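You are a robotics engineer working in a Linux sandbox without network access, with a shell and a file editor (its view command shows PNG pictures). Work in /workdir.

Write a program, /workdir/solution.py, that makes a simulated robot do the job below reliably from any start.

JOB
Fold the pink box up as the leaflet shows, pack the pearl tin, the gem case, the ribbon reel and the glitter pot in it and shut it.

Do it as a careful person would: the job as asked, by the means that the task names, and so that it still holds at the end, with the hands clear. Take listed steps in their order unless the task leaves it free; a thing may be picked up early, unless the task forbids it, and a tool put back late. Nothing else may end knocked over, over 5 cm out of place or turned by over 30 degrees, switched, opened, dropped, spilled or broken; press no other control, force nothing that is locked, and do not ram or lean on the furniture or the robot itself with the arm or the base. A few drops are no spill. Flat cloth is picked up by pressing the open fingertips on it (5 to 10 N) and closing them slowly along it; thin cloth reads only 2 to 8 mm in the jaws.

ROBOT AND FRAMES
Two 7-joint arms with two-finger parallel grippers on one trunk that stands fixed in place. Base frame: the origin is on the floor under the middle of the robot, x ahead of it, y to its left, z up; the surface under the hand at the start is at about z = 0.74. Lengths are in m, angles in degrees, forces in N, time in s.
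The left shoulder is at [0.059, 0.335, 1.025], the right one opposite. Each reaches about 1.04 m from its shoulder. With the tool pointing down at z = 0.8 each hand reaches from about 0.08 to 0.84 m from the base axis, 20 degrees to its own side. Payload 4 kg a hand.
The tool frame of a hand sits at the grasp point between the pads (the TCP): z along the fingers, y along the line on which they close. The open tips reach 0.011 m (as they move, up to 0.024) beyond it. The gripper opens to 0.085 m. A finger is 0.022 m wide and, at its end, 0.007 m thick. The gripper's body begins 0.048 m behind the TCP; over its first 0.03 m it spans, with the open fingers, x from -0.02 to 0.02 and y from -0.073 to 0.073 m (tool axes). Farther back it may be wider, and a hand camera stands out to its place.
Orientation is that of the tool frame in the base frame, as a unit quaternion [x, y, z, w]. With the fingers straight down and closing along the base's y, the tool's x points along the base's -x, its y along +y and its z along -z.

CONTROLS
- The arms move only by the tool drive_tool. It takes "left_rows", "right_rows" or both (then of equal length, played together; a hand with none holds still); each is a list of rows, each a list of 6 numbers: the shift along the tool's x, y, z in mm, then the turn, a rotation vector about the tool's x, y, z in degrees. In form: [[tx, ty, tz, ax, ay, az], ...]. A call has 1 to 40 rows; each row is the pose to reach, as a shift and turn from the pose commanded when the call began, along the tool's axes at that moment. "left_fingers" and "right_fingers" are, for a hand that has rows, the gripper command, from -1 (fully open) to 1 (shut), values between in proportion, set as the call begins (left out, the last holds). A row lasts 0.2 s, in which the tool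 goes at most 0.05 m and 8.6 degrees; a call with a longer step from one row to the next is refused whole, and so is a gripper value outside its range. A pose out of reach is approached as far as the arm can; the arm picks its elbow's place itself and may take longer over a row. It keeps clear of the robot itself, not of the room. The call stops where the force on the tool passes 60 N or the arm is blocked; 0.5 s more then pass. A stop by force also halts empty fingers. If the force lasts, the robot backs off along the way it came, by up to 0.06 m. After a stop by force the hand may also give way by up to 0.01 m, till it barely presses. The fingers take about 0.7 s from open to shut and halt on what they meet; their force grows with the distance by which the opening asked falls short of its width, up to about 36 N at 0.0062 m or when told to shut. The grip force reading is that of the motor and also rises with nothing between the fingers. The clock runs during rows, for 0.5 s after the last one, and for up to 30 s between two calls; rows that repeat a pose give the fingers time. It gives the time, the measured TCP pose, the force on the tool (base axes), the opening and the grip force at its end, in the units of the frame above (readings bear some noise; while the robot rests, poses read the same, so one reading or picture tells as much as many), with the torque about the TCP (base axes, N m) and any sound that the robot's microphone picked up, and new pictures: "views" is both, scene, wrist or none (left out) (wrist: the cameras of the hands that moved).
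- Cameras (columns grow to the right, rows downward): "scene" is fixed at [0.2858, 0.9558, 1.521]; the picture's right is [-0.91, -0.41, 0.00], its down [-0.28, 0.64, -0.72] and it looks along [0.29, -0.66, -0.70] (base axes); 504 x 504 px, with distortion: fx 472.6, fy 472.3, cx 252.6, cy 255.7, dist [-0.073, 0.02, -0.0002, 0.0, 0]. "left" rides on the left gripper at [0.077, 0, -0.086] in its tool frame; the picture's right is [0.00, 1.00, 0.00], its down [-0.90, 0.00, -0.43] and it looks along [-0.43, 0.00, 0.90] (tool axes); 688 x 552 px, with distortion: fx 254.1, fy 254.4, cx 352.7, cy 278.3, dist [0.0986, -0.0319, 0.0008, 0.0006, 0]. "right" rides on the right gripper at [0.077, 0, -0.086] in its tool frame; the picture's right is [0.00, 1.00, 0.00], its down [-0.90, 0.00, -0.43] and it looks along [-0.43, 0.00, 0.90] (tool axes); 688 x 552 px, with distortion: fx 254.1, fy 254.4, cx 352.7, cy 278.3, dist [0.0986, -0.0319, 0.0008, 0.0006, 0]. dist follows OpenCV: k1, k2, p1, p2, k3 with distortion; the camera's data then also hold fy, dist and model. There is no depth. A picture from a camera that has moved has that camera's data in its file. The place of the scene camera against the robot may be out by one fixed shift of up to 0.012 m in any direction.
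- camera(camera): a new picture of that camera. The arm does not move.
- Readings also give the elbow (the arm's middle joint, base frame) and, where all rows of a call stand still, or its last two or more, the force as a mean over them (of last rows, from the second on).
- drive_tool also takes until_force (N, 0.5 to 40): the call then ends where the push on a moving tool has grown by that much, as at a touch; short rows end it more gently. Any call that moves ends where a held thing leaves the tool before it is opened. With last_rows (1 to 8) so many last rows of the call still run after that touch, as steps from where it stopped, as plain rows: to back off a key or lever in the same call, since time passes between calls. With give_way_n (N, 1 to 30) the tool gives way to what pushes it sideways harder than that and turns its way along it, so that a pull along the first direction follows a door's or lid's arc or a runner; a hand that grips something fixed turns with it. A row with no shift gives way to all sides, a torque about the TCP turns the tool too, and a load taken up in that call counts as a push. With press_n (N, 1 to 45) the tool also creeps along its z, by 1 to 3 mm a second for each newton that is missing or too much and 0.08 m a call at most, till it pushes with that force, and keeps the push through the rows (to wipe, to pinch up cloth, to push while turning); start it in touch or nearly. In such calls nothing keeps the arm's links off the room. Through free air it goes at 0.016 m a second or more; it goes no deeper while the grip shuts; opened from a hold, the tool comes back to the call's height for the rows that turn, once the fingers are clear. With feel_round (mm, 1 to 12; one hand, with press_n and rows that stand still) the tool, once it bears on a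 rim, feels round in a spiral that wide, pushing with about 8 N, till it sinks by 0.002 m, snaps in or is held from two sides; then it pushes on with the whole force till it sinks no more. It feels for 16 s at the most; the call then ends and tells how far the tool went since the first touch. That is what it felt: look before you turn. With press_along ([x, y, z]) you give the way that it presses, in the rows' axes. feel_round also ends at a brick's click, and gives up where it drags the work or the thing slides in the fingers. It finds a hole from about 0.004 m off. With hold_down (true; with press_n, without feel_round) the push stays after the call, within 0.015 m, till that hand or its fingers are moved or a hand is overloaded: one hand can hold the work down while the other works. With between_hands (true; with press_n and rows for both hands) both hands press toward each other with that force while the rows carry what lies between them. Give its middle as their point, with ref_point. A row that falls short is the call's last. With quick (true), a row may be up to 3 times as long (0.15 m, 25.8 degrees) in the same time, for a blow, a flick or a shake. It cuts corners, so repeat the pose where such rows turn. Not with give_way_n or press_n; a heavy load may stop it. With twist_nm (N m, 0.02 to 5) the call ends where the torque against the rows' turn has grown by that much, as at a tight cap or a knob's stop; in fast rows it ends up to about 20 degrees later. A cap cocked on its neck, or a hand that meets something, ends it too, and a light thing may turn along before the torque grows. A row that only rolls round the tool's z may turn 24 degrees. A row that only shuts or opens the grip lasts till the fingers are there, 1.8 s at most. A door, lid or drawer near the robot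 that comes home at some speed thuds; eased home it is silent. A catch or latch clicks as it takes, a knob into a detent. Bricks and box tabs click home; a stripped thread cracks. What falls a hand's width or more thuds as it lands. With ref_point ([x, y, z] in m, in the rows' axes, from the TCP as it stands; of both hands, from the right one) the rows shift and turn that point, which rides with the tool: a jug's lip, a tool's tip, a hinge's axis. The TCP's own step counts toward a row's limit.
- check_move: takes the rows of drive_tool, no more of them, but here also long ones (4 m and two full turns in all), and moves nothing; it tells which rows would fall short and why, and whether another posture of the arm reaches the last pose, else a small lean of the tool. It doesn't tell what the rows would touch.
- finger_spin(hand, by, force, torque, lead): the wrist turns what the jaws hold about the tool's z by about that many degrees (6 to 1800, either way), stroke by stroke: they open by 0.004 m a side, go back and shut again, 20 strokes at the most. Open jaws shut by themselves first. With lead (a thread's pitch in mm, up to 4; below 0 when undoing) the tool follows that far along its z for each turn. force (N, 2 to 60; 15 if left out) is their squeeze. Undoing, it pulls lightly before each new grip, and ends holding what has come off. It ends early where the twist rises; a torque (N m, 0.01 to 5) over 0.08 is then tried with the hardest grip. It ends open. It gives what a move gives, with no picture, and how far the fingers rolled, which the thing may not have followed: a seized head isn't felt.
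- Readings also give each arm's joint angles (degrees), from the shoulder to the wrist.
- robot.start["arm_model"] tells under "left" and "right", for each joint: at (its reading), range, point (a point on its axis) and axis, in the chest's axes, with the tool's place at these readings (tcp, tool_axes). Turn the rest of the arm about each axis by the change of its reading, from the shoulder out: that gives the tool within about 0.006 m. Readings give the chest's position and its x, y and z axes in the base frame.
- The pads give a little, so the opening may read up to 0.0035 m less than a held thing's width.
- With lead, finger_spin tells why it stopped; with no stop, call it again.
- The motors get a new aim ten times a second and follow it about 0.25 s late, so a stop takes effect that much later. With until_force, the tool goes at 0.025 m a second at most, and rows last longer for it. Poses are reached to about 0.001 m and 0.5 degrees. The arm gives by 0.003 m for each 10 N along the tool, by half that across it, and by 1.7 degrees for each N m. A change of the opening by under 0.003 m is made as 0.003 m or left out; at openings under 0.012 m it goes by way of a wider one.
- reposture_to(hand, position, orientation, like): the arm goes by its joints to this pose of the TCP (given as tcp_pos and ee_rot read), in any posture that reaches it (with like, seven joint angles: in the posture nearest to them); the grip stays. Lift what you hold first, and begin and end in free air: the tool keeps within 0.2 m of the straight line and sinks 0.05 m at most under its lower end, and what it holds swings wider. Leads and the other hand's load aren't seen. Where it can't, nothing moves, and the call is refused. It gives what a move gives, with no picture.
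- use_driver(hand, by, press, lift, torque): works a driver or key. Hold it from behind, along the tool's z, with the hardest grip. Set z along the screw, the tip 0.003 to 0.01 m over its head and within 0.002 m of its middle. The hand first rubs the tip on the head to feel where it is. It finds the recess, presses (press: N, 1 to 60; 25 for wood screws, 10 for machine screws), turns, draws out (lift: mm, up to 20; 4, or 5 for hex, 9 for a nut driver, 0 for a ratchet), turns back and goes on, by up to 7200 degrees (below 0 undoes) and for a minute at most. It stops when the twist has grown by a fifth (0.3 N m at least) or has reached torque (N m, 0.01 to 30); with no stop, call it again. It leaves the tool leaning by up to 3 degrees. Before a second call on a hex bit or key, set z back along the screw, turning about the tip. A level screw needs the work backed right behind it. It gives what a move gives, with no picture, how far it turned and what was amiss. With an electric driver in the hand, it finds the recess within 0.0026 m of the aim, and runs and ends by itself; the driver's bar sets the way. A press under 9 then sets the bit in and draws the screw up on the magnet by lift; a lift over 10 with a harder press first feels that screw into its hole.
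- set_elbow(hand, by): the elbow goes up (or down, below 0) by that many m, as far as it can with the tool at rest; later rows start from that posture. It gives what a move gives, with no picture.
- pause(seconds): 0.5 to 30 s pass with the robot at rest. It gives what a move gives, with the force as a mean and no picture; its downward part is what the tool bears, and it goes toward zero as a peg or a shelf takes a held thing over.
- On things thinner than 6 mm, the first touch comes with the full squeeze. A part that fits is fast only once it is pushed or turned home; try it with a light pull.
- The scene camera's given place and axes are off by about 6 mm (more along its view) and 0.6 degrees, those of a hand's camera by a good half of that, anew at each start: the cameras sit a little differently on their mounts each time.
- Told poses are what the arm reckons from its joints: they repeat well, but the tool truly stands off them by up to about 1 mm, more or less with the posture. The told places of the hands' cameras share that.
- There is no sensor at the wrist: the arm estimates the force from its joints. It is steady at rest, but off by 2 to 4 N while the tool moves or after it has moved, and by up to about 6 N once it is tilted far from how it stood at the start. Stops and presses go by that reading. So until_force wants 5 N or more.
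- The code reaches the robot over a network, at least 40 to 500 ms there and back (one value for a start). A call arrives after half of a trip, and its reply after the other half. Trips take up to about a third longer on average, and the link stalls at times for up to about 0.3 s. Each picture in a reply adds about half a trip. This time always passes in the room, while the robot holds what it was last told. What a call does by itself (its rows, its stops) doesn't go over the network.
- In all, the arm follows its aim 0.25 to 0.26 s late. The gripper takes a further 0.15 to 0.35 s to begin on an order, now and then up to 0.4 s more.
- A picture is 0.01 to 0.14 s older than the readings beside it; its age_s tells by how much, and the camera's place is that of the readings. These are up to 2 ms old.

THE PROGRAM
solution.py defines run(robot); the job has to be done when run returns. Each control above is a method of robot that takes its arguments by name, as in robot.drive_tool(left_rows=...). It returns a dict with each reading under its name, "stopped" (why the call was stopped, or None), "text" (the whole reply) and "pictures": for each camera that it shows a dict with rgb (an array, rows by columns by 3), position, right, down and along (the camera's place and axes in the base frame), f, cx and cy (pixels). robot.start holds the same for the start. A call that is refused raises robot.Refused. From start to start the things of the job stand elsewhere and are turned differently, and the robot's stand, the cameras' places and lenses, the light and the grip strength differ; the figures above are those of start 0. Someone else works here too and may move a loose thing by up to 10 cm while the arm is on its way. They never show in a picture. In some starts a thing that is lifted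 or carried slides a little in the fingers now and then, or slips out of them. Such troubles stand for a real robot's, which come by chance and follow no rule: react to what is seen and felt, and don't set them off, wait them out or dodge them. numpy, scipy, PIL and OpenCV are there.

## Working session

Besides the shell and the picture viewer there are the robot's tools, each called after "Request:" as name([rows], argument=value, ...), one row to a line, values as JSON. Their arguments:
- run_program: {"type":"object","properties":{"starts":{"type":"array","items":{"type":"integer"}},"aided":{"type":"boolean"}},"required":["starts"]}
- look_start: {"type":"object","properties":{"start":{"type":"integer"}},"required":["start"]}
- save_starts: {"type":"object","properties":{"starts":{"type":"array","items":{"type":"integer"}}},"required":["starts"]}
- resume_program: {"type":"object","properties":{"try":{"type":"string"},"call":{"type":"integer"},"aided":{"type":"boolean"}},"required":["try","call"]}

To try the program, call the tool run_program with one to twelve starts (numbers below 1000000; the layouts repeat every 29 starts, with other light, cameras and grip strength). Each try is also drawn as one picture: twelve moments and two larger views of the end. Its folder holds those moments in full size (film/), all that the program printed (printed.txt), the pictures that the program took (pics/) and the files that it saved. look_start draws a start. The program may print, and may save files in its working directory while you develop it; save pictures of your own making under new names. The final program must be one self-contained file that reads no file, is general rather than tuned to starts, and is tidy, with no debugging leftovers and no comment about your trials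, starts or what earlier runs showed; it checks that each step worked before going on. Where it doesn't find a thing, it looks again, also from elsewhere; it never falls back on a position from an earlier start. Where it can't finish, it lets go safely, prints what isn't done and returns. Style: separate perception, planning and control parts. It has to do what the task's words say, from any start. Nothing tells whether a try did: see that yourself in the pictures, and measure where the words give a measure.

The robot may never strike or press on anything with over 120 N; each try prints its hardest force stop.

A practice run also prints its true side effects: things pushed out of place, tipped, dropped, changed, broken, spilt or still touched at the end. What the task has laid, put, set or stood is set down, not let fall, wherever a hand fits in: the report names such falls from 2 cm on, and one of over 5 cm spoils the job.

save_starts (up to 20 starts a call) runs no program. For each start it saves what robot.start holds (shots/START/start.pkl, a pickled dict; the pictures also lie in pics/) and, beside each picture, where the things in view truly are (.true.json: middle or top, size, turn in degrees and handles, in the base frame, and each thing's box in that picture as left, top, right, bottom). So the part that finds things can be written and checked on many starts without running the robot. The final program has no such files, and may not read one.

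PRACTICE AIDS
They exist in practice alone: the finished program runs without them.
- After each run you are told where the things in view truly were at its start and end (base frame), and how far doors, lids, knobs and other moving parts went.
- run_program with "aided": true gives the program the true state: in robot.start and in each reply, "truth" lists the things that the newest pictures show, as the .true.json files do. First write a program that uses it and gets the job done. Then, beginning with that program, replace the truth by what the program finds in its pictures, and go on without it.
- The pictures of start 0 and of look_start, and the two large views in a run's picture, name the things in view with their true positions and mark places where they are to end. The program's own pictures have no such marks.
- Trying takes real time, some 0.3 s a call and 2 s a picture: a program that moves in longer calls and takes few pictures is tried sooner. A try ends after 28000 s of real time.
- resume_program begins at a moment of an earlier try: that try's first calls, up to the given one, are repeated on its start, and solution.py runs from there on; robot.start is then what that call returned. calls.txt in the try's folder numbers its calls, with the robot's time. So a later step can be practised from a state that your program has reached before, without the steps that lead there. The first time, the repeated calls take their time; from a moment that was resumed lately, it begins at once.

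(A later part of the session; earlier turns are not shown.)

```bash
cd /workdir; for s in 30 41; do echo == $s; grep -vE " look " runs/062_start$s/log.txt | cut -c1-220;  tail -2 runs/062_start$s/log.txt; done; for s in 37 32 39 40; do echo == $s; grep -E "survey|STOP|moved|REACH|NONE" runs/062_start$s/log.txt | cut -c1-260; done
```

```text
== 30
8s REACH reposture_to [] [[17.0, 17.0, -14.0, 85.0, 4.0, 78.0, 85.0], [-15.0, 22.0, -40.0, 82.0, 14.0, 81.0, 40.0]]
18s REACH reposture_to [] [[-26.0, 23.0, -39.0, 87.0, 14.0, 76.0, -15.0], [55.0, 39.0, 32.0, 57.0, -20.0, 88.0, -29.0]]
21s REACH reposture_to [] [[-26.0, 23.0, -39.0, 87.0, 14.0, 76.0, -15.0], [30.0, 40.0, -25.0, 55.0, 16.0, 88.0, -50.0]]
27s REACH reposture_to [] [[-28.0, 22.0, -40.0, 88.0, 14.0, 75.0, -88.0], [56.0, 40.0, 35.0, 57.0, -22.0, 89.0, -103.0]]
30s REACH reposture_to [] [[-28.0, 22.0, -40.0, 88.0, 14.0, 75.0, -88.0], [31.0, 40.0, -23.0, 55.0, 14.0, 88.0, -125.0]]
31s survey [530. 141.  77.] err [ 0.1 -0.2 -0.2] tray [ 588. -192.  -17.] q0.58 err [ 1. -4.] easel [716. 302.  -4.] edge 346.0
44s REACH reposture_to [] [[-32.0, 33.0, -30.0, 89.0, -10.0, 65.0, -13.0], [-0.0, 59.0, -76.0, 73.0, 47.0, 64.0, -37.0]]
47s REACH reposture_to [] [[-32.0, 33.0, -30.0, 89.0, -10.0, 65.0, -13.0], [17.0, 40.0, -26.0, 74.0, -4.0, 53.0, -4.0]]
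94s REACH reposture_to [] [[-21.0, 30.0, -12.0, 90.0, -21.0, 67.0, -71.0], [18.0, 40.0, -24.0, 73.0, -6.0, 54.0, -122.0]]
106s REACH reposture_to [] [[-20.0, 30.0, -12.0, 89.0, -20.0, 67.0, -71.0], [-58.0, 13.0, -77.0, 111.0, 14.0, 67.0, -84.0]]
126s REACH reposture_to [] [[-18.0, 33.0, -31.0, 89.0, -10.0, 60.0, -91.0], [-9.0, 41.0, -52.0, 87.0, 14.0, 51.0, -131.0]]
129s REACH reposture_to [] [[-18.0, 33.0, -31.0, 89.0, -10.0, 60.0, -91.0], [2.0, 34.0, -30.0, 87.0, -7.0, 51.0, -114.0]]
202s REACH reposture_to [] [[-25.0, 36.0, -43.0, 89.0, -1.0, 59.0, -118.0], [3.0, 34.0, -29.0, 87.0, -8.0, 51.0, -153.0]]
230s REACH reposture_to [] [[-19.0, 33.0, -31.0, 90.0, -10.0, 59.0, -12.0], [-16.0, 70.0, -100.0, 86.0, 65.0, 77.0, 47.0]]
235s REACH reposture_to [] [[-19.0, 33.0, -31.0, 90.0, -10.0, 59.0, -12.0], [1.0, 34.0, -31.0, 87.0, -6.0, 50.0, 98.0]]
257s REACH reposture_to [] [[0.0, 62.0, -25.0, 71.0, -1.0, 64.0, -12.0], [44.0, 38.0, -28.0, 95.0, 22.0, 52.0, 7.0]]
280s REACH reposture_to [] [[0.0, 62.0, -25.0, 71.0, -1.0, 64.0, -12.0], [36.0, 29.0, -35.0, 120.0, 75.0, 26.0, -40.0]]
312s REACH drive_tool ['right hand out of reach, approached as far as the arm can: row 5 (row 5: joint 7 at its end (1 is at the shoulder); short by 0.0 m and 13.0 degrees)'] [[-6.0, 30.0, -10.0, 90.0, -23.0, 62.0, -70.0
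323s REACH reposture_to [] [[-6.0, 30.0, -10.0, 90.0, -23.0, 62.0, -70.0], [1.0, 35.0, -31.0, 86.0, -7.0, 51.0, -43.0]]
400s REACH reposture_to [] [[-9.0, 30.0, -15.0, 90.0, -20.0, 61.0, -103.0], [3.0, 34.0, -28.0, 87.0, -9.0, 51.0, -135.0]]
453s REACH reposture_to [] [[-13.0, 31.0, -21.0, 89.0, -17.0, 61.0, -84.0], [-61.0, 12.0, -78.0, 112.0, 13.0, 66.0, -112.0]]
458s REACH reposture_to [] [[-18.0, 33.0, -30.0, 89.0, -11.0, 60.0, -31.0], [-61.0, 19.0, -85.0, 111.0, 20.0, 69.0, -92.0]]
477s REACH reposture_to [] [[-34.0, 26.0, -37.0, 102.0, -11.0, 56.0, -86.0], [-3.0, 42.0, -56.0, 87.0, 19.0, 50.0, -138.0]]
479s REACH reposture_to [] [[-34.0, 26.0, -37.0, 102.0, -11.0, 57.0, -86.0], [9.0, 34.0, -32.0, 87.0, -4.0, 49.0, -120.0]]
526s REACH reposture_to [] [[-32.0, 26.0, -34.0, 102.0, -13.0, 56.0, -84.0], [-59.0, 13.0, -76.0, 111.0, 14.0, 66.0, -83.0]]
530s REACH reposture_to [] [[-34.0, 26.0, -37.0, 102.0, -12.0, 56.0, -34.0], [-59.0, 12.0, -77.0, 111.0, 13.0, 66.0, -83.0]]
548s REACH reposture_to [] [[-36.0, 21.0, -43.0, 111.0, -12.0, 45.0, -102.0], [-4.0, 50.0, -57.0, 74.0, 18.0, 64.0, -117.0]]
550s REACH reposture_to [] [[-36.0, 21.0, -43.0, 111.0, -12.0, 45.0, -102.0], [9.0, 40.0, -26.0, 74.0, -10.0, 63.0, -98.0]]
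555s REACH reposture_to [] [[-37.0, 22.0, -45.0, 111.0, -11.0, 44.0, -32.0], [13.0, 39.0, -18.0, 75.0, -14.0, 64.0, -122.0]]
584s REACH reposture_to [] [[-36.0, 22.0, -43.0, 110.0, -12.0, 45.0, -103.0], [10.0, 40.0, -24.0, 74.0, -10.0, 64.0, -97.0]]
594s REACH reposture_to [] [[-36.0, 21.0, -43.0, 111.0, -12.0, 44.0, -103.0], [-58.0, 13.0, -75.0, 110.0, 13.0, 67.0, -95.0]]
613s REACH reposture_to [] [[-30.0, 20.0, -37.0, 111.0, -16.0, 44.0, -101.0], [8.0, 40.0, -25.0, 75.0, -10.0, 64.0, -95.0]]
624s REACH reposture_to [] [[-42.0, 25.0, -56.0, 111.0, -2.0, 43.0, -44.0], [7.0, 40.0, -28.0, 75.0, -7.0, 63.0, 138.0]]
684s REACH reposture_to [] [[-22.0, 18.0, -28.0, 112.0, -21.0, 45.0, -96.0], [8.0, 40.0, -25.0, 75.0, -10.0, 63.0, -96.0]]
692s REACH reposture_to [] [[-78.0, 14.0, -74.0, 110.0, 14.0, 67.0, -62.0], [8.0, 40.0, -25.0, 76.0, -10.0, 63.0, -96.0]]
698s REACH reposture_to [] [[-78.0, 14.0, -74.0, 110.0, 14.0, 67.0, -61.0], [14.0, 38.0, -26.0, 77.0, 17.0, 69.0, -41.0]]
698s 34 supplies pea[  64 -367]e83 gem[  47 -247]e1 rib[  -3 -315]e86 gli[ 115 -297]e2
703s REACH reposture_to [] [[-78.0, 14.0, -74.0, 110.0, 14.0, 67.0, -61.0], [13.0, 38.0, -27.0, 78.0, 18.0, 68.0, -6.0]]
705s 35 near pearl tin [ 77.8 -27.6]
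726s 37 supplies pea[31 37]e355 gem[  47 -247]e1 rib[  -3 -315]e352 gli[ 116 -297]e1
733s REACH reposture_to [] [[-78.0, 14.0, -74.0, 110.0, 14.0, 67.0, -61.0], [13.0, 38.0, -27.0, 77.0, 18.0, 69.0, 34.0]]
734s 38 near gem case [-1.2 -0.6]
754s 40 supplies pea[31 37]e355 gem[ 25 -35]e3 rib[  -3 -314]e351 gli[ 115 -297]e2
758s 41 near ribbon reel [ 107.8 -356.6]
767s 43 supplies pea[30 37]e395 gem[ 25 -35]e3 rib[  49 -357]e392 gli[ 113 -297]e2
772s 44 near ribbon reel [ 135.8 -369.6]
793s 46 supplies pea[31 37]e61 gem[ 25 -35]e3 rib[-30  35]e61 gli[ 116 -297]e1
798s REACH reposture_to [] [[-78.0, 14.0, -74.0, 110.0, 14.0, 67.0, -61.0], [13.0, 39.0, -28.0, 77.0, 19.0, 69.0, -11.0]]
800s 47 near glitter pot [-0.2  2.4]
820s 49 supplies pea[31 37]e61 gem[ 25 -36]e2 rib[-30  35]e61 gli[-33 -35]e2
828s REACH reposture_to [] [[-41.0, 24.0, -54.0, 111.0, -4.0, 42.0, -112.0], [8.0, 40.0, -25.0, 75.0, -10.0, 64.0, -96.0]]
834s REACH reposture_to [] [[-35.0, 22.0, -45.0, 110.0, -10.0, 44.0, -37.0], [14.0, 38.0, -14.0, 75.0, -18.0, 65.0, -135.0]]
878s STOP drive_tool stopped in row 4 (left hand): the held thing left the tool; the commanded pose is now the measured one
888s REACH reposture_to [] [[-35.0, 21.0, -44.0, 111.0, -11.0, 43.0, -106.0], [26.0, 37.0, 6.0, 76.0, -31.0, 69.0, -81.0]]
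890s REACH reposture_to [] [[-35.0, 21.0, -44.0, 111.0, -12.0, 44.0, -106.0], [8.0, 40.0, -25.0, 74.0, -10.0, 64.0, -97.0]]
900s REACH reposture_to [] [[-17.0, 24.0, -42.0, 86.0, 16.0, 77.0, -26.0], [17.0, 34.0, -33.0, 68.0, 18.0, 83.0, -48.0]]
909s REACH reposture_to [] [[-15.0, 23.0, -37.0, 86.0, 14.0, 76.0, -99.0], [49.0, 31.0, 27.0, 70.0, -14.0, 82.0, -99.0]]
912s REACH reposture_to [] [[-15.0, 23.0, -37.0, 86.0, 14.0, 76.0, -99.0], [20.0, 33.0, -26.0, 68.0, 14.0, 82.0, -120.0]]
921s REACH reposture_to [] [[-16.0, 23.0, -38.0, 86.0, 14.0, 76.0, -40.0], [22.0, 32.0, -22.0, 68.0, 11.0, 82.0, -137.0]]
973s REACH reposture_to [] [[-19.0, 18.0, -20.0, 111.0, -25.0, 47.0, -93.0], [12.0, 45.0, -24.0, 65.0, -8.0, 69.0, -96.0]]
984s REACH reposture_to [] [[-20.0, 24.0, -41.0, 86.0, 15.0, 76.0, -22.0], [21.0, 35.0, -31.0, 65.0, 18.0, 84.0, -48.0]]
984s REACH reposture_to [] [[-20.0, 24.0, -41.0, 86.0, 15.0, 76.0, -22.0], [21.0, 35.0, -31.0, 65.0, 18.0, 84.0, -48.0]]
985s 57 look [447 103  21] err [-9.2 -3.7 -0.5] q0.78 BW 75/88 LID 107/94 FLAP 86/85 
== 41
8s REACH reposture_to [] [[-6.0, 27.0, -37.0, 78.0, 16.0, 80.0, 64.0], [8.0, 12.0, 3.0, 89.0, -1.0, 78.0, 56.0]]
11s REACH reposture_to [] [[-6.0, 27.0, -37.0, 78.0, 16.0, 80.0, 64.0], [-32.0, 19.0, -51.0, 88.0, 15.0, 80.0, 40.0]]
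20s REACH reposture_to [] [[-21.0, 21.0, -42.0, 90.0, 14.0, 75.0, -24.0], [50.0, 29.0, 22.0, 72.0, -11.0, 80.0, -28.0]]
24s REACH reposture_to [] [[-21.0, 21.0, -42.0, 90.0, 14.0, 75.0, -24.0], [20.0, 32.0, -32.0, 70.0, 16.0, 82.0, -49.0]]
30s REACH reposture_to [] [[-20.0, 20.0, -42.0, 90.0, 14.0, 74.0, -98.0], [53.0, 30.0, 28.0, 72.0, -14.0, 81.0, -101.0]]
33s REACH reposture_to [] [[-20.0, 20.0, -42.0, 90.0, 14.0, 74.0, -98.0], [22.0, 31.0, -27.0, 71.0, 14.0, 81.0, -122.0]]
34s survey [413. 136. -20.] err [-1.5  0.4 -0.1] tray [ 466. -158.  -31.] q0.46 err [-1. -2.] easel [670. 348.   5.] edge 196.0
42s REACH reposture_to [] [[-30.0, 38.0, -47.0, 88.0, 3.0, 68.0, -83.0], [6.0, 24.0, -39.0, 106.0, 3.0, 33.0, -151.0]]
101s REACH reposture_to [] [[-20.0, 33.0, -30.0, 88.0, -9.0, 68.0, -12.0], [-53.0, 9.0, -68.0, 111.0, 9.0, 66.0, -78.0]]
120s REACH reposture_to [] [[-31.0, 31.0, -37.0, 94.0, -8.0, 59.0, -88.0], [-0.0, 41.0, -47.0, 82.0, 11.0, 52.0, -131.0]]
168s REACH reposture_to [] [[-26.0, 30.0, -31.0, 94.0, -12.0, 60.0, -129.0], [2.0, 39.0, -42.0, 83.0, 6.0, 51.0, -146.0]]
190s REACH reposture_to [] [[-27.0, 30.0, -31.0, 94.0, -11.0, 60.0, -85.0], [0.0, 41.0, -47.0, 83.0, 11.0, 51.0, -130.0]]
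226s REACH reposture_to [] [[-37.0, 36.0, -49.0, 93.0, 2.0, 59.0, -21.0], [9.0, 36.0, -30.0, 82.0, -6.0, 52.0, 98.0]]
248s REACH reposture_to [] [[-14.0, 62.0, -41.0, 82.0, 15.0, 60.0, -22.0], [52.0, 41.0, -26.0, 89.0, 21.0, 55.0, 5.0]]
271s REACH reposture_to [] [[-14.0, 62.0, -41.0, 82.0, 15.0, 60.0, -22.0], [46.0, 31.0, -31.0, 114.0, 70.0, 27.0, -37.0]]
316s REACH reposture_to [] [[-25.0, 30.0, -28.0, 93.0, -13.0, 61.0, -83.0], [9.0, 37.0, -31.0, 82.0, -4.0, 52.0, -119.0]]
325s REACH reposture_to [] [[-29.0, 31.0, -35.0, 93.0, -9.0, 60.0, -11.0], [-2.0, 44.0, -53.0, 82.0, 18.0, 52.0, -53.0]]
327s REACH reposture_to [] [[-29.0, 31.0, -35.0, 93.0, -9.0, 60.0, -11.0], [10.0, 36.0, -28.0, 82.0, -7.0, 52.0, -35.0]]
346s STOP drive_tool stopped in row 4 (right hand): the held thing left the tool; the commanded pose is now the measured one
373s REACH reposture_to [] [[-13.0, 29.0, -11.0, 92.0, -22.0, 64.0, -75.0], [8.0, 37.0, -30.0, 82.0, -5.0, 52.0, -120.0]]
502s REACH reposture_to [] [[-25.0, 31.0, -28.0, 91.0, -12.0, 62.0, -83.0], [-59.0, 13.0, -77.0, 111.0, 14.0, 67.0, -83.0]]
507s REACH reposture_to [] [[-27.0, 32.0, -33.0, 92.0, -10.0, 61.0, -30.0], [-59.0, 12.0, -77.0, 111.0, 14.0, 66.0, -83.0]]
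525s REACH reposture_to [] [[-38.0, 24.0, -39.0, 105.0, -12.0, 56.0, -84.0], [1.0, 40.0, -51.0, 87.0, 13.0, 49.0, -134.0]]
527s REACH reposture_to [] [[-38.0, 24.0, -39.0, 105.0, -12.0, 56.0, -84.0], [10.0, 34.0, -32.0, 88.0, -5.0, 49.0, -120.0]]
567s REACH reposture_to [] [[-39.0, 25.0, -39.0, 105.0, -12.0, 56.0, -21.0], [16.0, 32.0, -23.0, 88.0, -13.0, 49.0, -147.0]]
595s REACH reposture_to [] [[-37.0, 25.0, -38.0, 104.0, -12.0, 56.0, -83.0], [12.0, 34.0, -29.0, 87.0, -7.0, 49.0, -119.0]]
606s REACH reposture_to [] [[-48.0, 30.0, -55.0, 104.0, -1.0, 55.0, -34.0], [10.0, 34.0, -32.0, 87.0, -5.0, 49.0, 90.0]]
666s REACH reposture_to [] [[-37.0, 24.0, -36.0, 105.0, -14.0, 56.0, -81.0], [11.0, 34.0, -32.0, 87.0, -5.0, 49.0, -120.0]]
673s REACH reposture_to [] [[-76.0, 14.0, -72.0, 109.0, 14.0, 67.0, -83.0], [11.0, 34.0, -32.0, 88.0, -5.0, 48.0, -120.0]]
679s 32 supplies pea[  94 -299]e2 gem[  51 -371]e3 rib[  21 -257]e1 gli[ -22 -328]e4
684s 33 near pearl tin [-0.2  0.1]
704s 35 supplies pea[29 34]e3 gem[  52 -371]e2 rib[  21 -257]e1 gli[ -20 -331]e1
711s REACH reposture_to [] [[-80.0, 17.0, -79.0, 110.0, 18.0, 68.0, -66.0], [18.0, 33.0, -31.0, 88.0, 18.0, 64.0, 25.0]]
712s 36 near gem case [-1.2 -0.9]
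726s REACH reposture_to [] [[-80.0, 17.0, -79.0, 110.0, 18.0, 68.0, -66.0], [19.0, 33.0, -30.0, 88.0, 18.0, 64.0, -53.0]]
726s 38 supplies pea[29 34]e3 gem[  46 -340]e2 rib[  21 -257]e1 gli[ -22 -328]e4
734s REACH reposture_to [] [[-80.0, 17.0, -79.0, 110.0, 18.0, 68.0, -66.0], [18.0, 34.0, -32.0, 87.0, 19.0, 65.0, 20.0]]
735s 39 near gem case [-1.2 -0.9]
756s 41 supplies pea[29 34]e3 gem[ 26 -36]e4 rib[  21 -257]e1 gli[ -23 -330]e4
760s 42 near ribbon reel [-0.2 -0.9]
782s REACH reposture_to [] [[-80.0, 17.0, -79.0, 110.0, 18.0, 68.0, -66.0], [18.0, 34.0, -31.0, 87.0, 18.0, 64.0, -66.0]]
783s 44 supplies pea[29 34]e3 gem[ 26 -36]e4 rib[-30  35]e4 gli[ -22 -328]e4
787s 45 near glitter pot [-1.2  0.1]
807s 47 supplies pea[29 33]e2 gem[ 26 -36]e4 rib[-30  35]e4 gli[-30 -35]e3
815s REACH reposture_to [] [[-38.0, 24.0, -38.0, 105.0, -13.0, 56.0, -83.0], [37.0, 30.0, 11.0, 88.0, -35.0, 55.0, -97.0]]
819s REACH reposture_to [] [[-39.0, 24.0, -38.0, 105.0, -13.0, 56.0, -83.0], [11.0, 34.0, -32.0, 87.0, -4.0, 49.0, -120.0]]
830s REACH reposture_to [] [[-48.0, 30.0, -55.0, 105.0, -0.0, 54.0, -34.0], [11.0, 34.0, -31.0, 88.0, -6.0, 49.0, 161.0]]
891s REACH reposture_to [] [[-30.0, 22.0, -26.0, 106.0, -19.0, 57.0, -78.0], [10.0, 34.0, -32.0, 88.0, -5.0, 48.0, -119.0]]
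891s REACH reposture_to [] [[-30.0, 22.0, -26.0, 106.0, -19.0, 57.0, -78.0], [10.0, 34.0, -32.0, 88.0, -5.0, 48.0, -119.0]]
892s 50 look [407 159   5] err [-0.9  0.6 -0.5] q0.80 BW 88/88 LID 94/94 FLAP 38/86 
== 37
6s REACH reposture_to [] [[-17.0, 25.0, -39.0, 80.0, 16.0, 81.0, 78.0], [28.0, 20.0, 23.0, 92.0, -8.0, 69.0, 60.0]]
10s REACH reposture_to [] [[-17.0, 25.0, -39.0, 80.0, 16.0, 81.0, 78.0], [-14.0, 25.0, -38.0, 91.0, 16.0, 70.0, 37.0]]
19s REACH reposture_to [] [[-35.0, 20.0, -43.0, 91.0, 14.0, 74.0, -10.0], [58.0, 41.0, 32.0, 54.0, -20.0, 90.0, -32.0]]
22s REACH reposture_to [] [[-35.0, 20.0, -43.0, 91.0, 14.0, 74.0, -10.0], [35.0, 41.0, -23.0, 52.0, 15.0, 89.0, -53.0]]
29s REACH reposture_to [] [[-34.0, 20.0, -42.0, 91.0, 14.0, 74.0, -85.0], [60.0, 42.0, 36.0, 54.0, -23.0, 91.0, -106.0]]
33s REACH reposture_to [] [[-34.0, 20.0, -42.0, 91.0, 14.0, 74.0, -85.0], [34.0, 42.0, -25.0, 52.0, 17.0, 89.0, -129.0]]
34s survey [499. 170. 125.] err [ 0.8  0.  -0.1] tray [ 482. -134.    0.] q0.60 err [-1.  2.] easel [765. 179.  13.] edge 298.0
53s REACH reposture_to [] [[-51.0, 32.0, -50.0, 100.0, -1.0, 61.0, -62.0], [18.0, 37.0, -31.0, 83.0, -0.0, 48.0, 144.0]]
114s REACH reposture_to [] [[-47.0, 30.0, -43.0, 99.0, -5.0, 61.0, -80.0], [21.0, 36.0, -26.0, 83.0, -5.0, 48.0, -128.0]]
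128s REACH reposture_to [] [[-46.0, 30.0, -43.0, 98.0, -5.0, 62.0, -81.0], [-57.0, 13.0, -76.0, 110.0, 14.0, 67.0, -84.0]]
133s REACH reposture_to [] [[-42.0, 28.0, -35.0, 98.0, -10.0, 63.0, -0.0], [-59.0, 12.0, -76.0, 111.0, 13.0, 66.0, -83.0]]
163s REACH reposture_to [] [[-35.0, 26.0, -38.0, 102.0, -11.0, 55.0, -88.0], [-1.0, 41.0, -51.0, 85.0, 14.0, 52.0, -132.0]]
165s REACH reposture_to [] [[-35.0, 26.0, -38.0, 102.0, -11.0, 55.0, -88.0], [9.0, 35.0, -32.0, 85.0, -5.0, 51.0, -118.0]]
220s REACH reposture_to [] [[-34.0, 26.0, -36.0, 102.0, -12.0, 56.0, -87.0], [-58.0, 13.0, -76.0, 111.0, 13.0, 66.0, -113.0]]
225s REACH reposture_to [] [[-35.0, 26.0, -38.0, 103.0, -12.0, 55.0, -34.0], [-62.0, 19.0, -86.0, 111.0, 20.0, 69.0, -92.0]]
244s REACH reposture_to [] [[-27.0, 30.0, -36.0, 96.0, -9.0, 58.0, -89.0], [-8.0, 41.0, -56.0, 89.0, 18.0, 50.0, -136.0]]
246s REACH reposture_to [] [[-27.0, 30.0, -36.0, 96.0, -9.0, 58.0, -89.0], [5.0, 33.0, -31.0, 89.0, -7.0, 48.0, -116.0]]
252s REACH reposture_to [] [[-25.0, 29.0, -32.0, 97.0, -12.0, 58.0, -133.0], [8.0, 32.0, -26.0, 89.0, -11.0, 49.0, -133.0]]
276s REACH reposture_to [] [[-27.0, 30.0, -36.0, 97.0, -10.0, 57.0, -89.0], [6.0, 33.0, -30.0, 89.0, -8.0, 49.0, -115.0]]
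284s REACH reposture_to [] [[-23.0, 28.0, -30.0, 97.0, -14.0, 58.0, -108.0], [7.0, 33.0, -28.0, 88.0, -8.0, 50.0, -156.0]]
312s REACH reposture_to [] [[-27.0, 30.0, -36.0, 96.0, -9.0, 58.0, -13.0], [-13.0, 66.0, -95.0, 87.0, 60.0, 71.0, 46.0]]
< truncated lines 139-153 >
...0, 78.0, 105.0]]
858s REACH reposture_to [] [[-45.0, 22.0, -45.0, 111.0, -12.0, 52.0, -28.0], [9.0, 33.0, -34.0, 91.0, -4.0, 47.0, 159.0]]
916s REACH reposture_to [] [[-45.0, 22.0, -46.0, 111.0, -12.0, 52.0, -87.0], [73.0, 46.0, 75.0, 94.0, -70.0, 84.0, -70.0]]
922s REACH reposture_to [] [[-45.0, 22.0, -46.0, 111.0, -12.0, 52.0, -86.0], [10.0, 32.0, -33.0, 91.0, -6.0, 48.0, -117.0]]
== 32
9s REACH reposture_to [] [[24.0, 27.0, -35.0, 82.0, 16.0, 76.0, 54.0], [-68.0, 37.0, -88.0, 90.0, 37.0, 88.0, 28.0]]
12s REACH reposture_to [] [[24.0, 27.0, -35.0, 82.0, 16.0, 76.0, 54.0], [-55.0, 18.0, -50.0, 90.0, 14.0, 78.0, 51.0]]
22s REACH reposture_to [] [[-2.0, 26.0, -37.0, 81.0, 16.0, 78.0, -36.0], [37.0, 24.0, 17.0, 80.0, -7.0, 77.0, -20.0]]
26s REACH reposture_to [] [[-2.0, 26.0, -37.0, 81.0, 16.0, 78.0, -36.0], [6.0, 27.0, -32.0, 78.0, 14.0, 78.0, -38.0]]
32s REACH reposture_to [] [[-1.0, 26.0, -36.0, 81.0, 15.0, 78.0, -110.0], [43.0, 25.0, 27.0, 80.0, -12.0, 78.0, -90.0]]
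36s REACH reposture_to [] [[-1.0, 26.0, -36.0, 81.0, 15.0, 78.0, -110.0], [4.0, 28.0, -36.0, 78.0, 17.0, 79.0, -114.0]]
37s survey [471.  16.   4.] err [-1.8 -0.3 -0.4] tray [ 442. -244.   -9.] q0.51 err [-2. -2.] easel [618. 235.  -6.] edge 244.0
100s REACH reposture_to [] [[-19.0, 34.0, -44.0, 93.0, -1.0, 52.0, -110.0], [-59.0, 14.0, -77.0, 111.0, 14.0, 67.0, -99.0]]
105s REACH reposture_to [] [[-13.0, 31.0, -32.0, 93.0, -10.0, 52.0, -45.0], [-61.0, 16.0, -82.0, 111.0, 17.0, 68.0, -88.0]]
124s REACH reposture_to [] [[-13.0, 35.0, -31.0, 85.0, -9.0, 61.0, -93.0], [-17.0, 38.0, -55.0, 92.0, 13.0, 48.0, -131.0]]
126s REACH reposture_to [] [[-13.0, 35.0, -31.0, 85.0, -9.0, 61.0, -93.0], [-4.0, 31.0, -31.0, 93.0, -9.0, 48.0, -113.0]]
176s REACH reposture_to [] [[-10.0, 34.0, -27.0, 85.0, -12.0, 61.0, -126.0], [0.0, 29.0, -24.0, 93.0, -14.0, 49.0, -129.0]]
199s REACH reposture_to [] [[-12.0, 35.0, -30.0, 85.0, -9.0, 61.0, -92.0], [-2.0, 30.0, -27.0, 93.0, -12.0, 48.0, -110.0]]
206s REACH reposture_to [] [[-9.0, 34.0, -25.0, 85.0, -12.0, 62.0, -107.0], [-5.0, 31.0, -32.0, 93.0, -8.0, 48.0, -154.0]]
236s REACH reposture_to [] [[-12.0, 35.0, -30.0, 85.0, -10.0, 61.0, -13.0], [-22.0, 74.0, -107.0, 92.0, 69.0, 81.0, 40.0]]
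241s REACH reposture_to [] [[-12.0, 35.0, -30.0, 85.0, -10.0, 61.0, -13.0], [-6.0, 32.0, -35.0, 93.0, -6.0, 48.0, 96.0]]
285s REACH reposture_to [] [[6.0, 65.0, -24.0, 60.0, -1.0, 70.0, -12.0], [30.0, 29.0, -39.0, 121.0, 76.0, 27.0, -42.0]]
319s REACH drive_tool ['right hand out of reach, approached as far as the arm can: row 5 (row 5: joint 7 at its end (1 is at the shoulder); short by 0.001 m and 24.0 degrees)'] [[0.0, 32.0, -9.0, 86.0, -23.0, 64.0, -74.0], [60.0, 65.0, 102.0, 95.0, 94.0, -112.
329s REACH reposture_to [] [[0.0, 32.0, -9.0, 86.0, -23.0, 64.0, -74.0], [-5.0, 31.0, -33.0, 93.0, -7.0, 48.0, -47.0]]
373s REACH reposture_to [] [[-10.0, 35.0, -27.0, 84.0, -11.0, 62.0, -118.0], [11.0, 27.0, -7.0, 94.0, -25.0, 51.0, -124.0]]
375s REACH reposture_to [] [[-10.0, 35.0, -27.0, 84.0, -11.0, 62.0, -118.0], [-7.0, 31.0, -35.0, 94.0, -6.0, 48.0, -141.0]]
421s REACH reposture_to [] [[-12.0, 36.0, -31.0, 84.0, -8.0, 61.0, -92.0], [-61.0, 12.0, -78.0, 111.0, 13.0, 66.0, -111.0]]
427s REACH reposture_to [] [[-12.0, 36.0, -29.0, 84.0, -10.0, 62.0, -26.0], [-61.0, 19.0, -85.0, 111.0, 20.0, 69.0, -91.0]]
446s REACH reposture_to [] [[-27.0, 19.0, -48.0, 114.0, -11.0, 40.0, -113.0], [-22.0, 42.0, -64.0, 94.0, 16.0, 57.0, -117.0]]
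448s REACH reposture_to [] [[-26.0, 19.0, -48.0, 115.0, -10.0, 39.0, -113.0], [-8.0, 31.0, -36.0, 94.0, -8.0, 56.0, -96.0]]
526s REACH reposture_to [] [[-28.0, 20.0, -50.0, 114.0, -10.0, 40.0, -37.0], [0.0, 28.0, -22.0, 95.0, -18.0, 57.0, -130.0]]
557s REACH reposture_to [] [[-26.0, 20.0, -47.0, 114.0, -10.0, 40.0, -112.0], [-5.0, 30.0, -31.0, 94.0, -12.0, 56.0, -93.0]]
566s REACH reposture_to [] [[-28.0, 20.0, -49.0, 114.0, -10.0, 40.0, -38.0], [-24.0, 72.0, -104.0, 93.0, 58.0, 80.0, 68.0]]
570s REACH reposture_to [] [[-28.0, 20.0, -49.0, 114.0, -10.0, 40.0, -38.0], [-7.0, 31.0, -35.0, 94.0, -9.0, 55.0, 124.0]]
626s REACH reposture_to [] [[-27.0, 20.0, -48.0, 114.0, -11.0, 40.0, -113.0], [56.0, 40.0, 68.0, 96.0, -60.0, 86.0, -52.0]]
632s REACH reposture_to [] [[-27.0, 20.0, -48.0, 114.0, -11.0, 40.0, -113.0], [-5.0, 31.0, -31.0, 94.0, -12.0, 56.0, -93.0]]
754s REACH reposture_to [] [[-26.0, 19.0, -47.0, 115.0, -11.0, 40.0, -113.0], [-8.0, 32.0, -36.0, 94.0, -8.0, 56.0, -96.0]]
760s REACH reposture_to [] [[-28.0, 20.0, -50.0, 114.0, -9.0, 40.0, -42.0], [-1.0, 29.0, -25.0, 94.0, -15.0, 57.0, -128.0]]
817s REACH reposture_to [] [[-27.0, 20.0, -48.0, 114.0, -10.0, 40.0, -113.0], [24.0, 27.0, 13.0, 95.0, -35.0, 64.0, -74.0]]
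820s REACH reposture_to [] [[-27.0, 20.0, -48.0, 114.0, -10.0, 40.0, -113.0], [-5.0, 30.0, -31.0, 93.0, -11.0, 56.0, -94.0]]
== 39
7s REACH reposture_to [] [[-24.0, 23.0, -42.0, 86.0, 15.0, 77.0, 78.0], [56.0, 41.0, 58.0, 72.0, -34.0, 84.0, 72.0]]
12s REACH reposture_to [] [[-24.0, 23.0, -42.0, 86.0, 15.0, 77.0, 78.0], [12.0, 36.0, -28.0, 70.0, 17.0, 78.0, 35.0]]
20s REACH reposture_to [] [[-37.0, 19.0, -45.0, 92.0, 14.0, 75.0, -10.0], [64.0, 41.0, 42.0, 57.0, -26.0, 90.0, -29.0]]
24s REACH reposture_to [] [[-37.0, 19.0, -45.0, 92.0, 14.0, 75.0, -10.0], [35.0, 40.0, -23.0, 55.0, 14.0, 88.0, -54.0]]
30s REACH reposture_to [] [[-38.0, 19.0, -46.0, 93.0, 14.0, 74.0, -84.0], [62.0, 40.0, 36.0, 57.0, -22.0, 89.0, -108.0]]
33s REACH reposture_to [] [[-38.0, 19.0, -46.0, 93.0, 14.0, 74.0, -84.0], [35.0, 40.0, -25.0, 55.0, 16.0, 88.0, -131.0]]
34s survey [402. 259.  10.] err [ 0.9 -0.4  0.5] tray [408. -56. -38.] q0.48 err [ 4. -5.] easel [706. 383.  -2.] edge 199.0
140s REACH reposture_to [] [[-55.0, 25.0, -45.0, 107.0, -9.0, 57.0, -82.0], [-58.0, 13.0, -76.0, 111.0, 14.0, 67.0, -84.0]]
144s REACH reposture_to [] [[-53.0, 24.0, -40.0, 107.0, -12.0, 57.0, -28.0], [-58.0, 13.0, -77.0, 111.0, 14.0, 67.0, -84.0]]
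163s REACH reposture_to [] [[-33.0, 30.0, -32.0, 94.0, -10.0, 62.0, -81.0], [5.0, 44.0, -49.0, 80.0, 16.0, 52.0, -138.0]]
165s REACH reposture_to [] [[-33.0, 30.0, -32.0, 94.0, -10.0, 63.0, -80.0], [17.0, 37.0, -26.0, 80.0, -6.0, 51.0, -123.0]]
170s REACH reposture_to [] [[-33.0, 30.0, -31.0, 94.0, -11.0, 62.0, -122.0], [18.0, 37.0, -22.0, 80.0, -10.0, 51.0, -137.0]]
191s REACH reposture_to [] [[-34.0, 30.0, -32.0, 95.0, -11.0, 62.0, -80.0], [17.0, 37.0, -25.0, 79.0, -7.0, 52.0, -121.0]]
202s REACH reposture_to [] [[-34.0, 30.0, -32.0, 95.0, -11.0, 62.0, -81.0], [-59.0, 13.0, -77.0, 111.0, 14.0, 66.0, -84.0]]
206s REACH reposture_to [] [[-35.0, 30.0, -34.0, 95.0, -10.0, 61.0, -29.0], [-59.0, 13.0, -77.0, 111.0, 14.0, 67.0, -84.0]]
224s REACH reposture_to [] [[-40.0, 27.0, -35.0, 100.0, -12.0, 58.0, -82.0], [8.0, 46.0, -51.0, 75.0, 18.0, 56.0, -135.0]]
226s REACH reposture_to [] [[-40.0, 27.0, -35.0, 100.0, -12.0, 58.0, -82.0], [18.0, 40.0, -28.0, 75.0, -5.0, 55.0, -120.0]]
231s REACH reposture_to [] [[-36.0, 26.0, -28.0, 100.0, -15.0, 60.0, -102.0], [19.0, 40.0, -26.0, 75.0, -5.0, 55.0, -154.0]]
252s REACH reposture_to [] [[-38.0, 26.0, -32.0, 100.0, -13.0, 59.0, -80.0], [18.0, 40.0, -27.0, 75.0, -4.0, 55.0, -119.0]]
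264s REACH reposture_to [] [[-51.0, 33.0, -53.0, 100.0, 1.0, 58.0, -20.0], [18.0, 41.0, -28.0, 74.0, -4.0, 55.0, 101.0]]
285s REACH reposture_to [] [[-24.0, 59.0, -41.0, 92.0, 14.0, 54.0, -21.0], [57.0, 44.0, -25.0, 83.0, 20.0, 58.0, 9.0]]
341s REACH reposture_to [] [[-37.0, 26.0, -30.0, 101.0, -15.0, 59.0, -79.0], [18.0, 40.0, -27.0, 75.0, -5.0, 55.0, -119.0]]
348s REACH reposture_to [] [[-40.0, 27.0, -34.0, 100.0, -12.0, 59.0, -114.0], [21.0, 40.0, -22.0, 75.0, -9.0, 55.0, -137.0]]
434s REACH reposture_to [] [[-49.0, 32.0, -50.0, 99.0, -1.0, 58.0, -92.0], [-57.0, 13.0, -75.0, 110.0, 14.0, 67.0, -83.0]]
438s REACH reposture_to [] [[-40.0, 28.0, -35.0, 99.0, -11.0, 59.0, -32.0], [-59.0, 12.0, -76.0, 111.0, 13.0, 66.0, -83.0]]
456s REACH reposture_to [] [[-42.0, 24.0, -38.0, 105.0, -12.0, 58.0, -79.0], [6.0, 39.0, -49.0, 88.0, 14.0, 47.0, -140.0]]
458s REACH reposture_to [] [[-42.0, 24.0, -38.0, 105.0, -12.0, 58.0, -79.0], [14.0, 34.0, -32.0, 88.0, -3.0, 46.0, -126.0]]
532s REACH reposture_to [] [[-42.0, 25.0, -39.0, 105.0, -11.0, 58.0, -20.0], [19.0, 32.0, -24.0, 88.0, -10.0, 48.0, -150.0]]
559s REACH reposture_to [] [[-41.0, 25.0, -37.0, 104.0, -12.0, 58.0, -79.0], [16.0, 34.0, -29.0, 87.0, -5.0, 47.0, -125.0]]
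571s REACH reposture_to [] [[-51.0, 30.0, -53.0, 103.0, -2.0, 57.0, -30.0], [15.0, 35.0, -32.0, 86.0, -3.0, 48.0, 84.0]]
632s REACH reposture_to [] [[-41.0, 25.0, -37.0, 104.0, -12.0, 59.0, -78.0], [71.0, 43.0, 66.0, 89.0, -66.0, 76.0, -82.0]]
637s REACH reposture_to [] [[-41.0, 25.0, -38.0, 104.0, -12.0, 58.0, -78.0], [15.0, 34.0, -32.0, 87.0, -3.0, 47.0, -126.0]]
644s REACH reposture_to [] [[-77.0, 14.0, -73.0, 110.0, 14.0, 67.0, -78.0], [15.0, 34.0, -31.0, 87.0, -3.0, 47.0, -126.0]]
652s REACH reposture_to [] [[-80.0, 16.0, -79.0, 110.0, 17.0, 68.0, -65.0], [29.0, 36.0, -30.0, 83.0, 18.0, 66.0, -62.0]]
681s REACH reposture_to [] [[-80.0, 16.0, -79.0, 110.0, 17.0, 68.0, -65.0], [30.0, 36.0, -28.0, 83.0, 18.0, 66.0, -5.0]]
757s REACH reposture_to [] [[-42.0, 25.0, -37.0, 104.0, -12.0, 58.0, -78.0], [56.0, 33.0, 35.0, 89.0, -49.0, 61.0, -92.0]]
760s REACH reposture_to [] [[-42.0, 25.0, -37.0, 104.0, -12.0, 58.0, -78.0], [15.0, 34.0, -32.0, 87.0, -3.0, 46.0, -126.0]]
772s REACH reposture_to [] [[-51.0, 30.0, -54.0, 104.0, -1.0, 57.0, -31.0], [15.0, 34.0, -32.0, 87.0, -2.0, 47.0, 144.0]]
832s REACH reposture_to [] [[-31.0, 22.0, -22.0, 104.0, -19.0, 60.0, -71.0], [15.0, 35.0, -31.0, 86.0, -4.0, 47.0, -126.0]]
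== 40
8s REACH reposture_to [] [[-2.0, 22.0, -43.0, 83.0, 15.0, 82.0, 58.0], [22.0, 17.0, 15.0, 82.0, -5.0, 81.0, 66.0]]
12s REACH reposture_to [] [[-2.0, 22.0, -43.0, 83.0, 15.0, 82.0, 58.0], [-16.0, 21.0, -40.0, 81.0, 13.0, 83.0, 49.0]]
21s REACH reposture_to [] [[-7.0, 24.0, -36.0, 84.0, 15.0, 76.0, -30.0], [49.0, 28.0, 31.0, 76.0, -14.0, 80.0, -18.0]]
24s REACH reposture_to [] [[-7.0, 24.0, -36.0, 84.0, 15.0, 76.0, -30.0], [12.0, 30.0, -31.0, 74.0, 16.0, 80.0, -42.0]]
32s REACH reposture_to [] [[-6.0, 24.0, -35.0, 84.0, 14.0, 77.0, -105.0], [47.0, 28.0, 28.0, 76.0, -13.0, 80.0, -94.0]]
35s REACH reposture_to [] [[-6.0, 24.0, -35.0, 84.0, 14.0, 77.0, -105.0], [11.0, 30.0, -32.0, 74.0, 15.0, 80.0, -117.0]]
36s survey [508.  93. -30.] err [-0.3 -0.2 -0. ] tray [ 466. -196.   21.] q0.51 err [ 3. -3.] easel [694. 325.  18.] edge 247.0
110s REACH reposture_to [] [[-22.0, 34.0, -39.0, 91.0, -5.0, 57.0, -99.0], [-60.0, 15.0, -79.0, 111.0, 16.0, 68.0, -110.0]]
116s REACH reposture_to [] [[-18.0, 32.0, -31.0, 92.0, -10.0, 57.0, 2.0], [-61.0, 20.0, -86.0, 111.0, 21.0, 69.0, -93.0]]
136s REACH reposture_to [] [[-24.0, 32.0, -36.0, 93.0, -8.0, 57.0, -94.0], [-10.0, 43.0, -57.0, 85.0, 19.0, 53.0, -133.0]]
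138s REACH reposture_to [] [[-24.0, 32.0, -36.0, 93.0, -8.0, 57.0, -94.0], [3.0, 35.0, -31.0, 86.0, -6.0, 52.0, -114.0]]
192s REACH reposture_to [] [[-21.0, 30.0, -31.0, 93.0, -12.0, 58.0, -135.0], [2.0, 36.0, -34.0, 86.0, -4.0, 51.0, -136.0]]
218s REACH reposture_to [] [[-23.0, 32.0, -35.0, 93.0, -9.0, 58.0, -92.0], [-1.0, 37.0, -38.0, 86.0, -0.0, 51.0, -118.0]]
225s REACH reposture_to [] [[-20.0, 30.0, -29.0, 94.0, -13.0, 58.0, -111.0], [3.0, 35.0, -30.0, 85.0, -8.0, 52.0, -154.0]]
256s REACH reposture_to [] [[-22.0, 31.0, -32.0, 92.0, -11.0, 58.0, -13.0], [-15.0, 70.0, -100.0, 85.0, 64.0, 77.0, 48.0]]
260s REACH reposture_to [] [[-22.0, 31.0, -32.0, 93.0, -11.0, 58.0, -13.0], [3.0, 35.0, -31.0, 86.0, -7.0, 52.0, 99.0]]
287s REACH reposture_to [] [[-2.0, 59.0, -26.0, 79.0, -1.0, 59.0, -14.0], [46.0, 38.0, -29.0, 97.0, 22.0, 51.0, 7.0]]
310s REACH reposture_to [] [[-2.0, 59.0, -26.0, 79.0, -1.0, 58.0, -14.0], [38.0, 28.0, -36.0, 121.0, 75.0, 26.0, -40.0]]
354s REACH drive_tool ['right hand out of reach, approached as far as the arm can: row 5 (row 5: joint 7 at its end (1 is at the shoulder); short by 0.001 m and 14.0 degrees)'] [[-9.0, 28.0, -12.0, 93.0, -22.0, 61.0, -70.0], [63.0, 63.0, 95.0, 88.0, 94.0, -107
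367s REACH reposture_to [] [[-9.0, 28.0, -12.0, 93.0, -22.0, 61.0, -70.0], [3.0, 36.0, -31.0, 85.0, -6.0, 52.0, -42.0]]
377s REACH reposture_to [] [[-22.0, 31.0, -32.0, 93.0, -11.0, 58.0, -13.0], [-8.0, 42.0, -53.0, 85.0, 14.0, 52.0, -55.0]]
379s REACH reposture_to [] [[-22.0, 31.0, -32.0, 93.0, -11.0, 58.0, -13.0], [3.0, 35.0, -31.0, 85.0, -6.0, 52.0, -39.0]]
424s REACH drive_tool ['right hand out of reach, approached as far as the arm can: row 4 (row 4: joint 7 at its end (1 is at the shoulder); short by 0.0 m and 6.0 degrees)'] [[-8.0, 30.0, -12.0, 91.0, -22.0, 62.0, -68.0], [62.0, 62.0, 95.0, 88.0, 94.0, -106.0,
439s REACH reposture_to [] [[-8.0, 30.0, -12.0, 91.0, -22.0, 62.0, -68.0], [2.0, 35.0, -30.0, 86.0, -7.0, 51.0, -42.0]]
525s REACH reposture_to [] [[-14.0, 30.0, -20.0, 91.0, -18.0, 60.0, -108.0], [5.0, 35.0, -27.0, 84.0, -8.0, 52.0, -136.0]]
622s REACH reposture_to [] [[-16.0, 31.0, -24.0, 90.0, -15.0, 60.0, -86.0], [-58.0, 13.0, -76.0, 111.0, 14.0, 67.0, -111.0]]
628s REACH reposture_to [] [[-20.0, 32.0, -30.0, 90.0, -11.0, 60.0, -31.0], [-61.0, 18.0, -85.0, 111.0, 20.0, 68.0, -91.0]]
648s REACH reposture_to [] [[-38.0, 26.0, -36.0, 102.0, -11.0, 60.0, -78.0], [4.0, 40.0, -52.0, 89.0, 18.0, 46.0, -145.0]]
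650s REACH reposture_to [] [[-38.0, 26.0, -36.0, 102.0, -11.0, 60.0, -78.0], [14.0, 33.0, -32.0, 89.0, -3.0, 45.0, -128.0]]
656s REACH reposture_to [] [[-39.0, 26.0, -37.0, 102.0, -10.0, 60.0, -17.0], [19.0, 32.0, -24.0, 90.0, -10.0, 46.0, -152.0]]
688s REACH reposture_to [] [[-38.0, 27.0, -35.0, 101.0, -12.0, 60.0, -78.0], [16.0, 33.0, -30.0, 89.0, -4.0, 46.0, -127.0]]
701s REACH reposture_to [] [[-48.0, 31.0, -52.0, 101.0, -1.0, 58.0, -29.0], [14.0, 34.0, -32.0, 88.0, -3.0, 46.0, 82.0]]
764s REACH reposture_to [] [[-38.0, 26.0, -36.0, 102.0, -11.0, 60.0, -78.0], [72.0, 42.0, 66.0, 91.0, -66.0, 75.0, -83.0]]
770s REACH reposture_to [] [[-39.0, 26.0, -36.0, 102.0, -11.0, 60.0, -78.0], [15.0, 33.0, -31.0, 88.0, -3.0, 46.0, -128.0]]
778s REACH reposture_to [] [[-79.0, 14.0, -74.0, 110.0, 14.0, 66.0, -77.0], [15.0, 33.0, -31.0, 89.0, -3.0, 45.0, -128.0]]
786s REACH reposture_to [] [[-80.0, 17.0, -79.0, 110.0, 18.0, 68.0, -66.0], [17.0, 32.0, -30.0, 90.0, 17.0, 63.0, -52.0]]
820s REACH reposture_to [] [[-80.0, 16.0, -79.0, 110.0, 18.0, 68.0, -66.0], [18.0, 32.0, -30.0, 89.0, 18.0, 64.0, -22.0]]
913s REACH reposture_to [] [[-39.0, 26.0, -36.0, 101.0, -12.0, 60.0, -77.0], [56.0, 32.0, 35.0, 90.0, -48.0, 59.0, -94.0]]
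917s REACH reposture_to [] [[-39.0, 26.0, -36.0, 101.0, -12.0, 60.0, -77.0], [15.0, 33.0, -31.0, 88.0, -3.0, 46.0, -128.0]]
930s REACH reposture_to [] [[-48.0, 31.0, -51.0, 101.0, -2.0, 59.0, -27.0], [14.0, 33.0, -31.0, 89.0, -4.0, 45.0, 136.0]]
995s REACH reposture_to [] [[-29.0, 24.0, -22.0, 102.0, -18.0, 61.0, -71.0], [15.0, 34.0, -31.0, 89.0, -3.0, 45.0, -128.0]]
```

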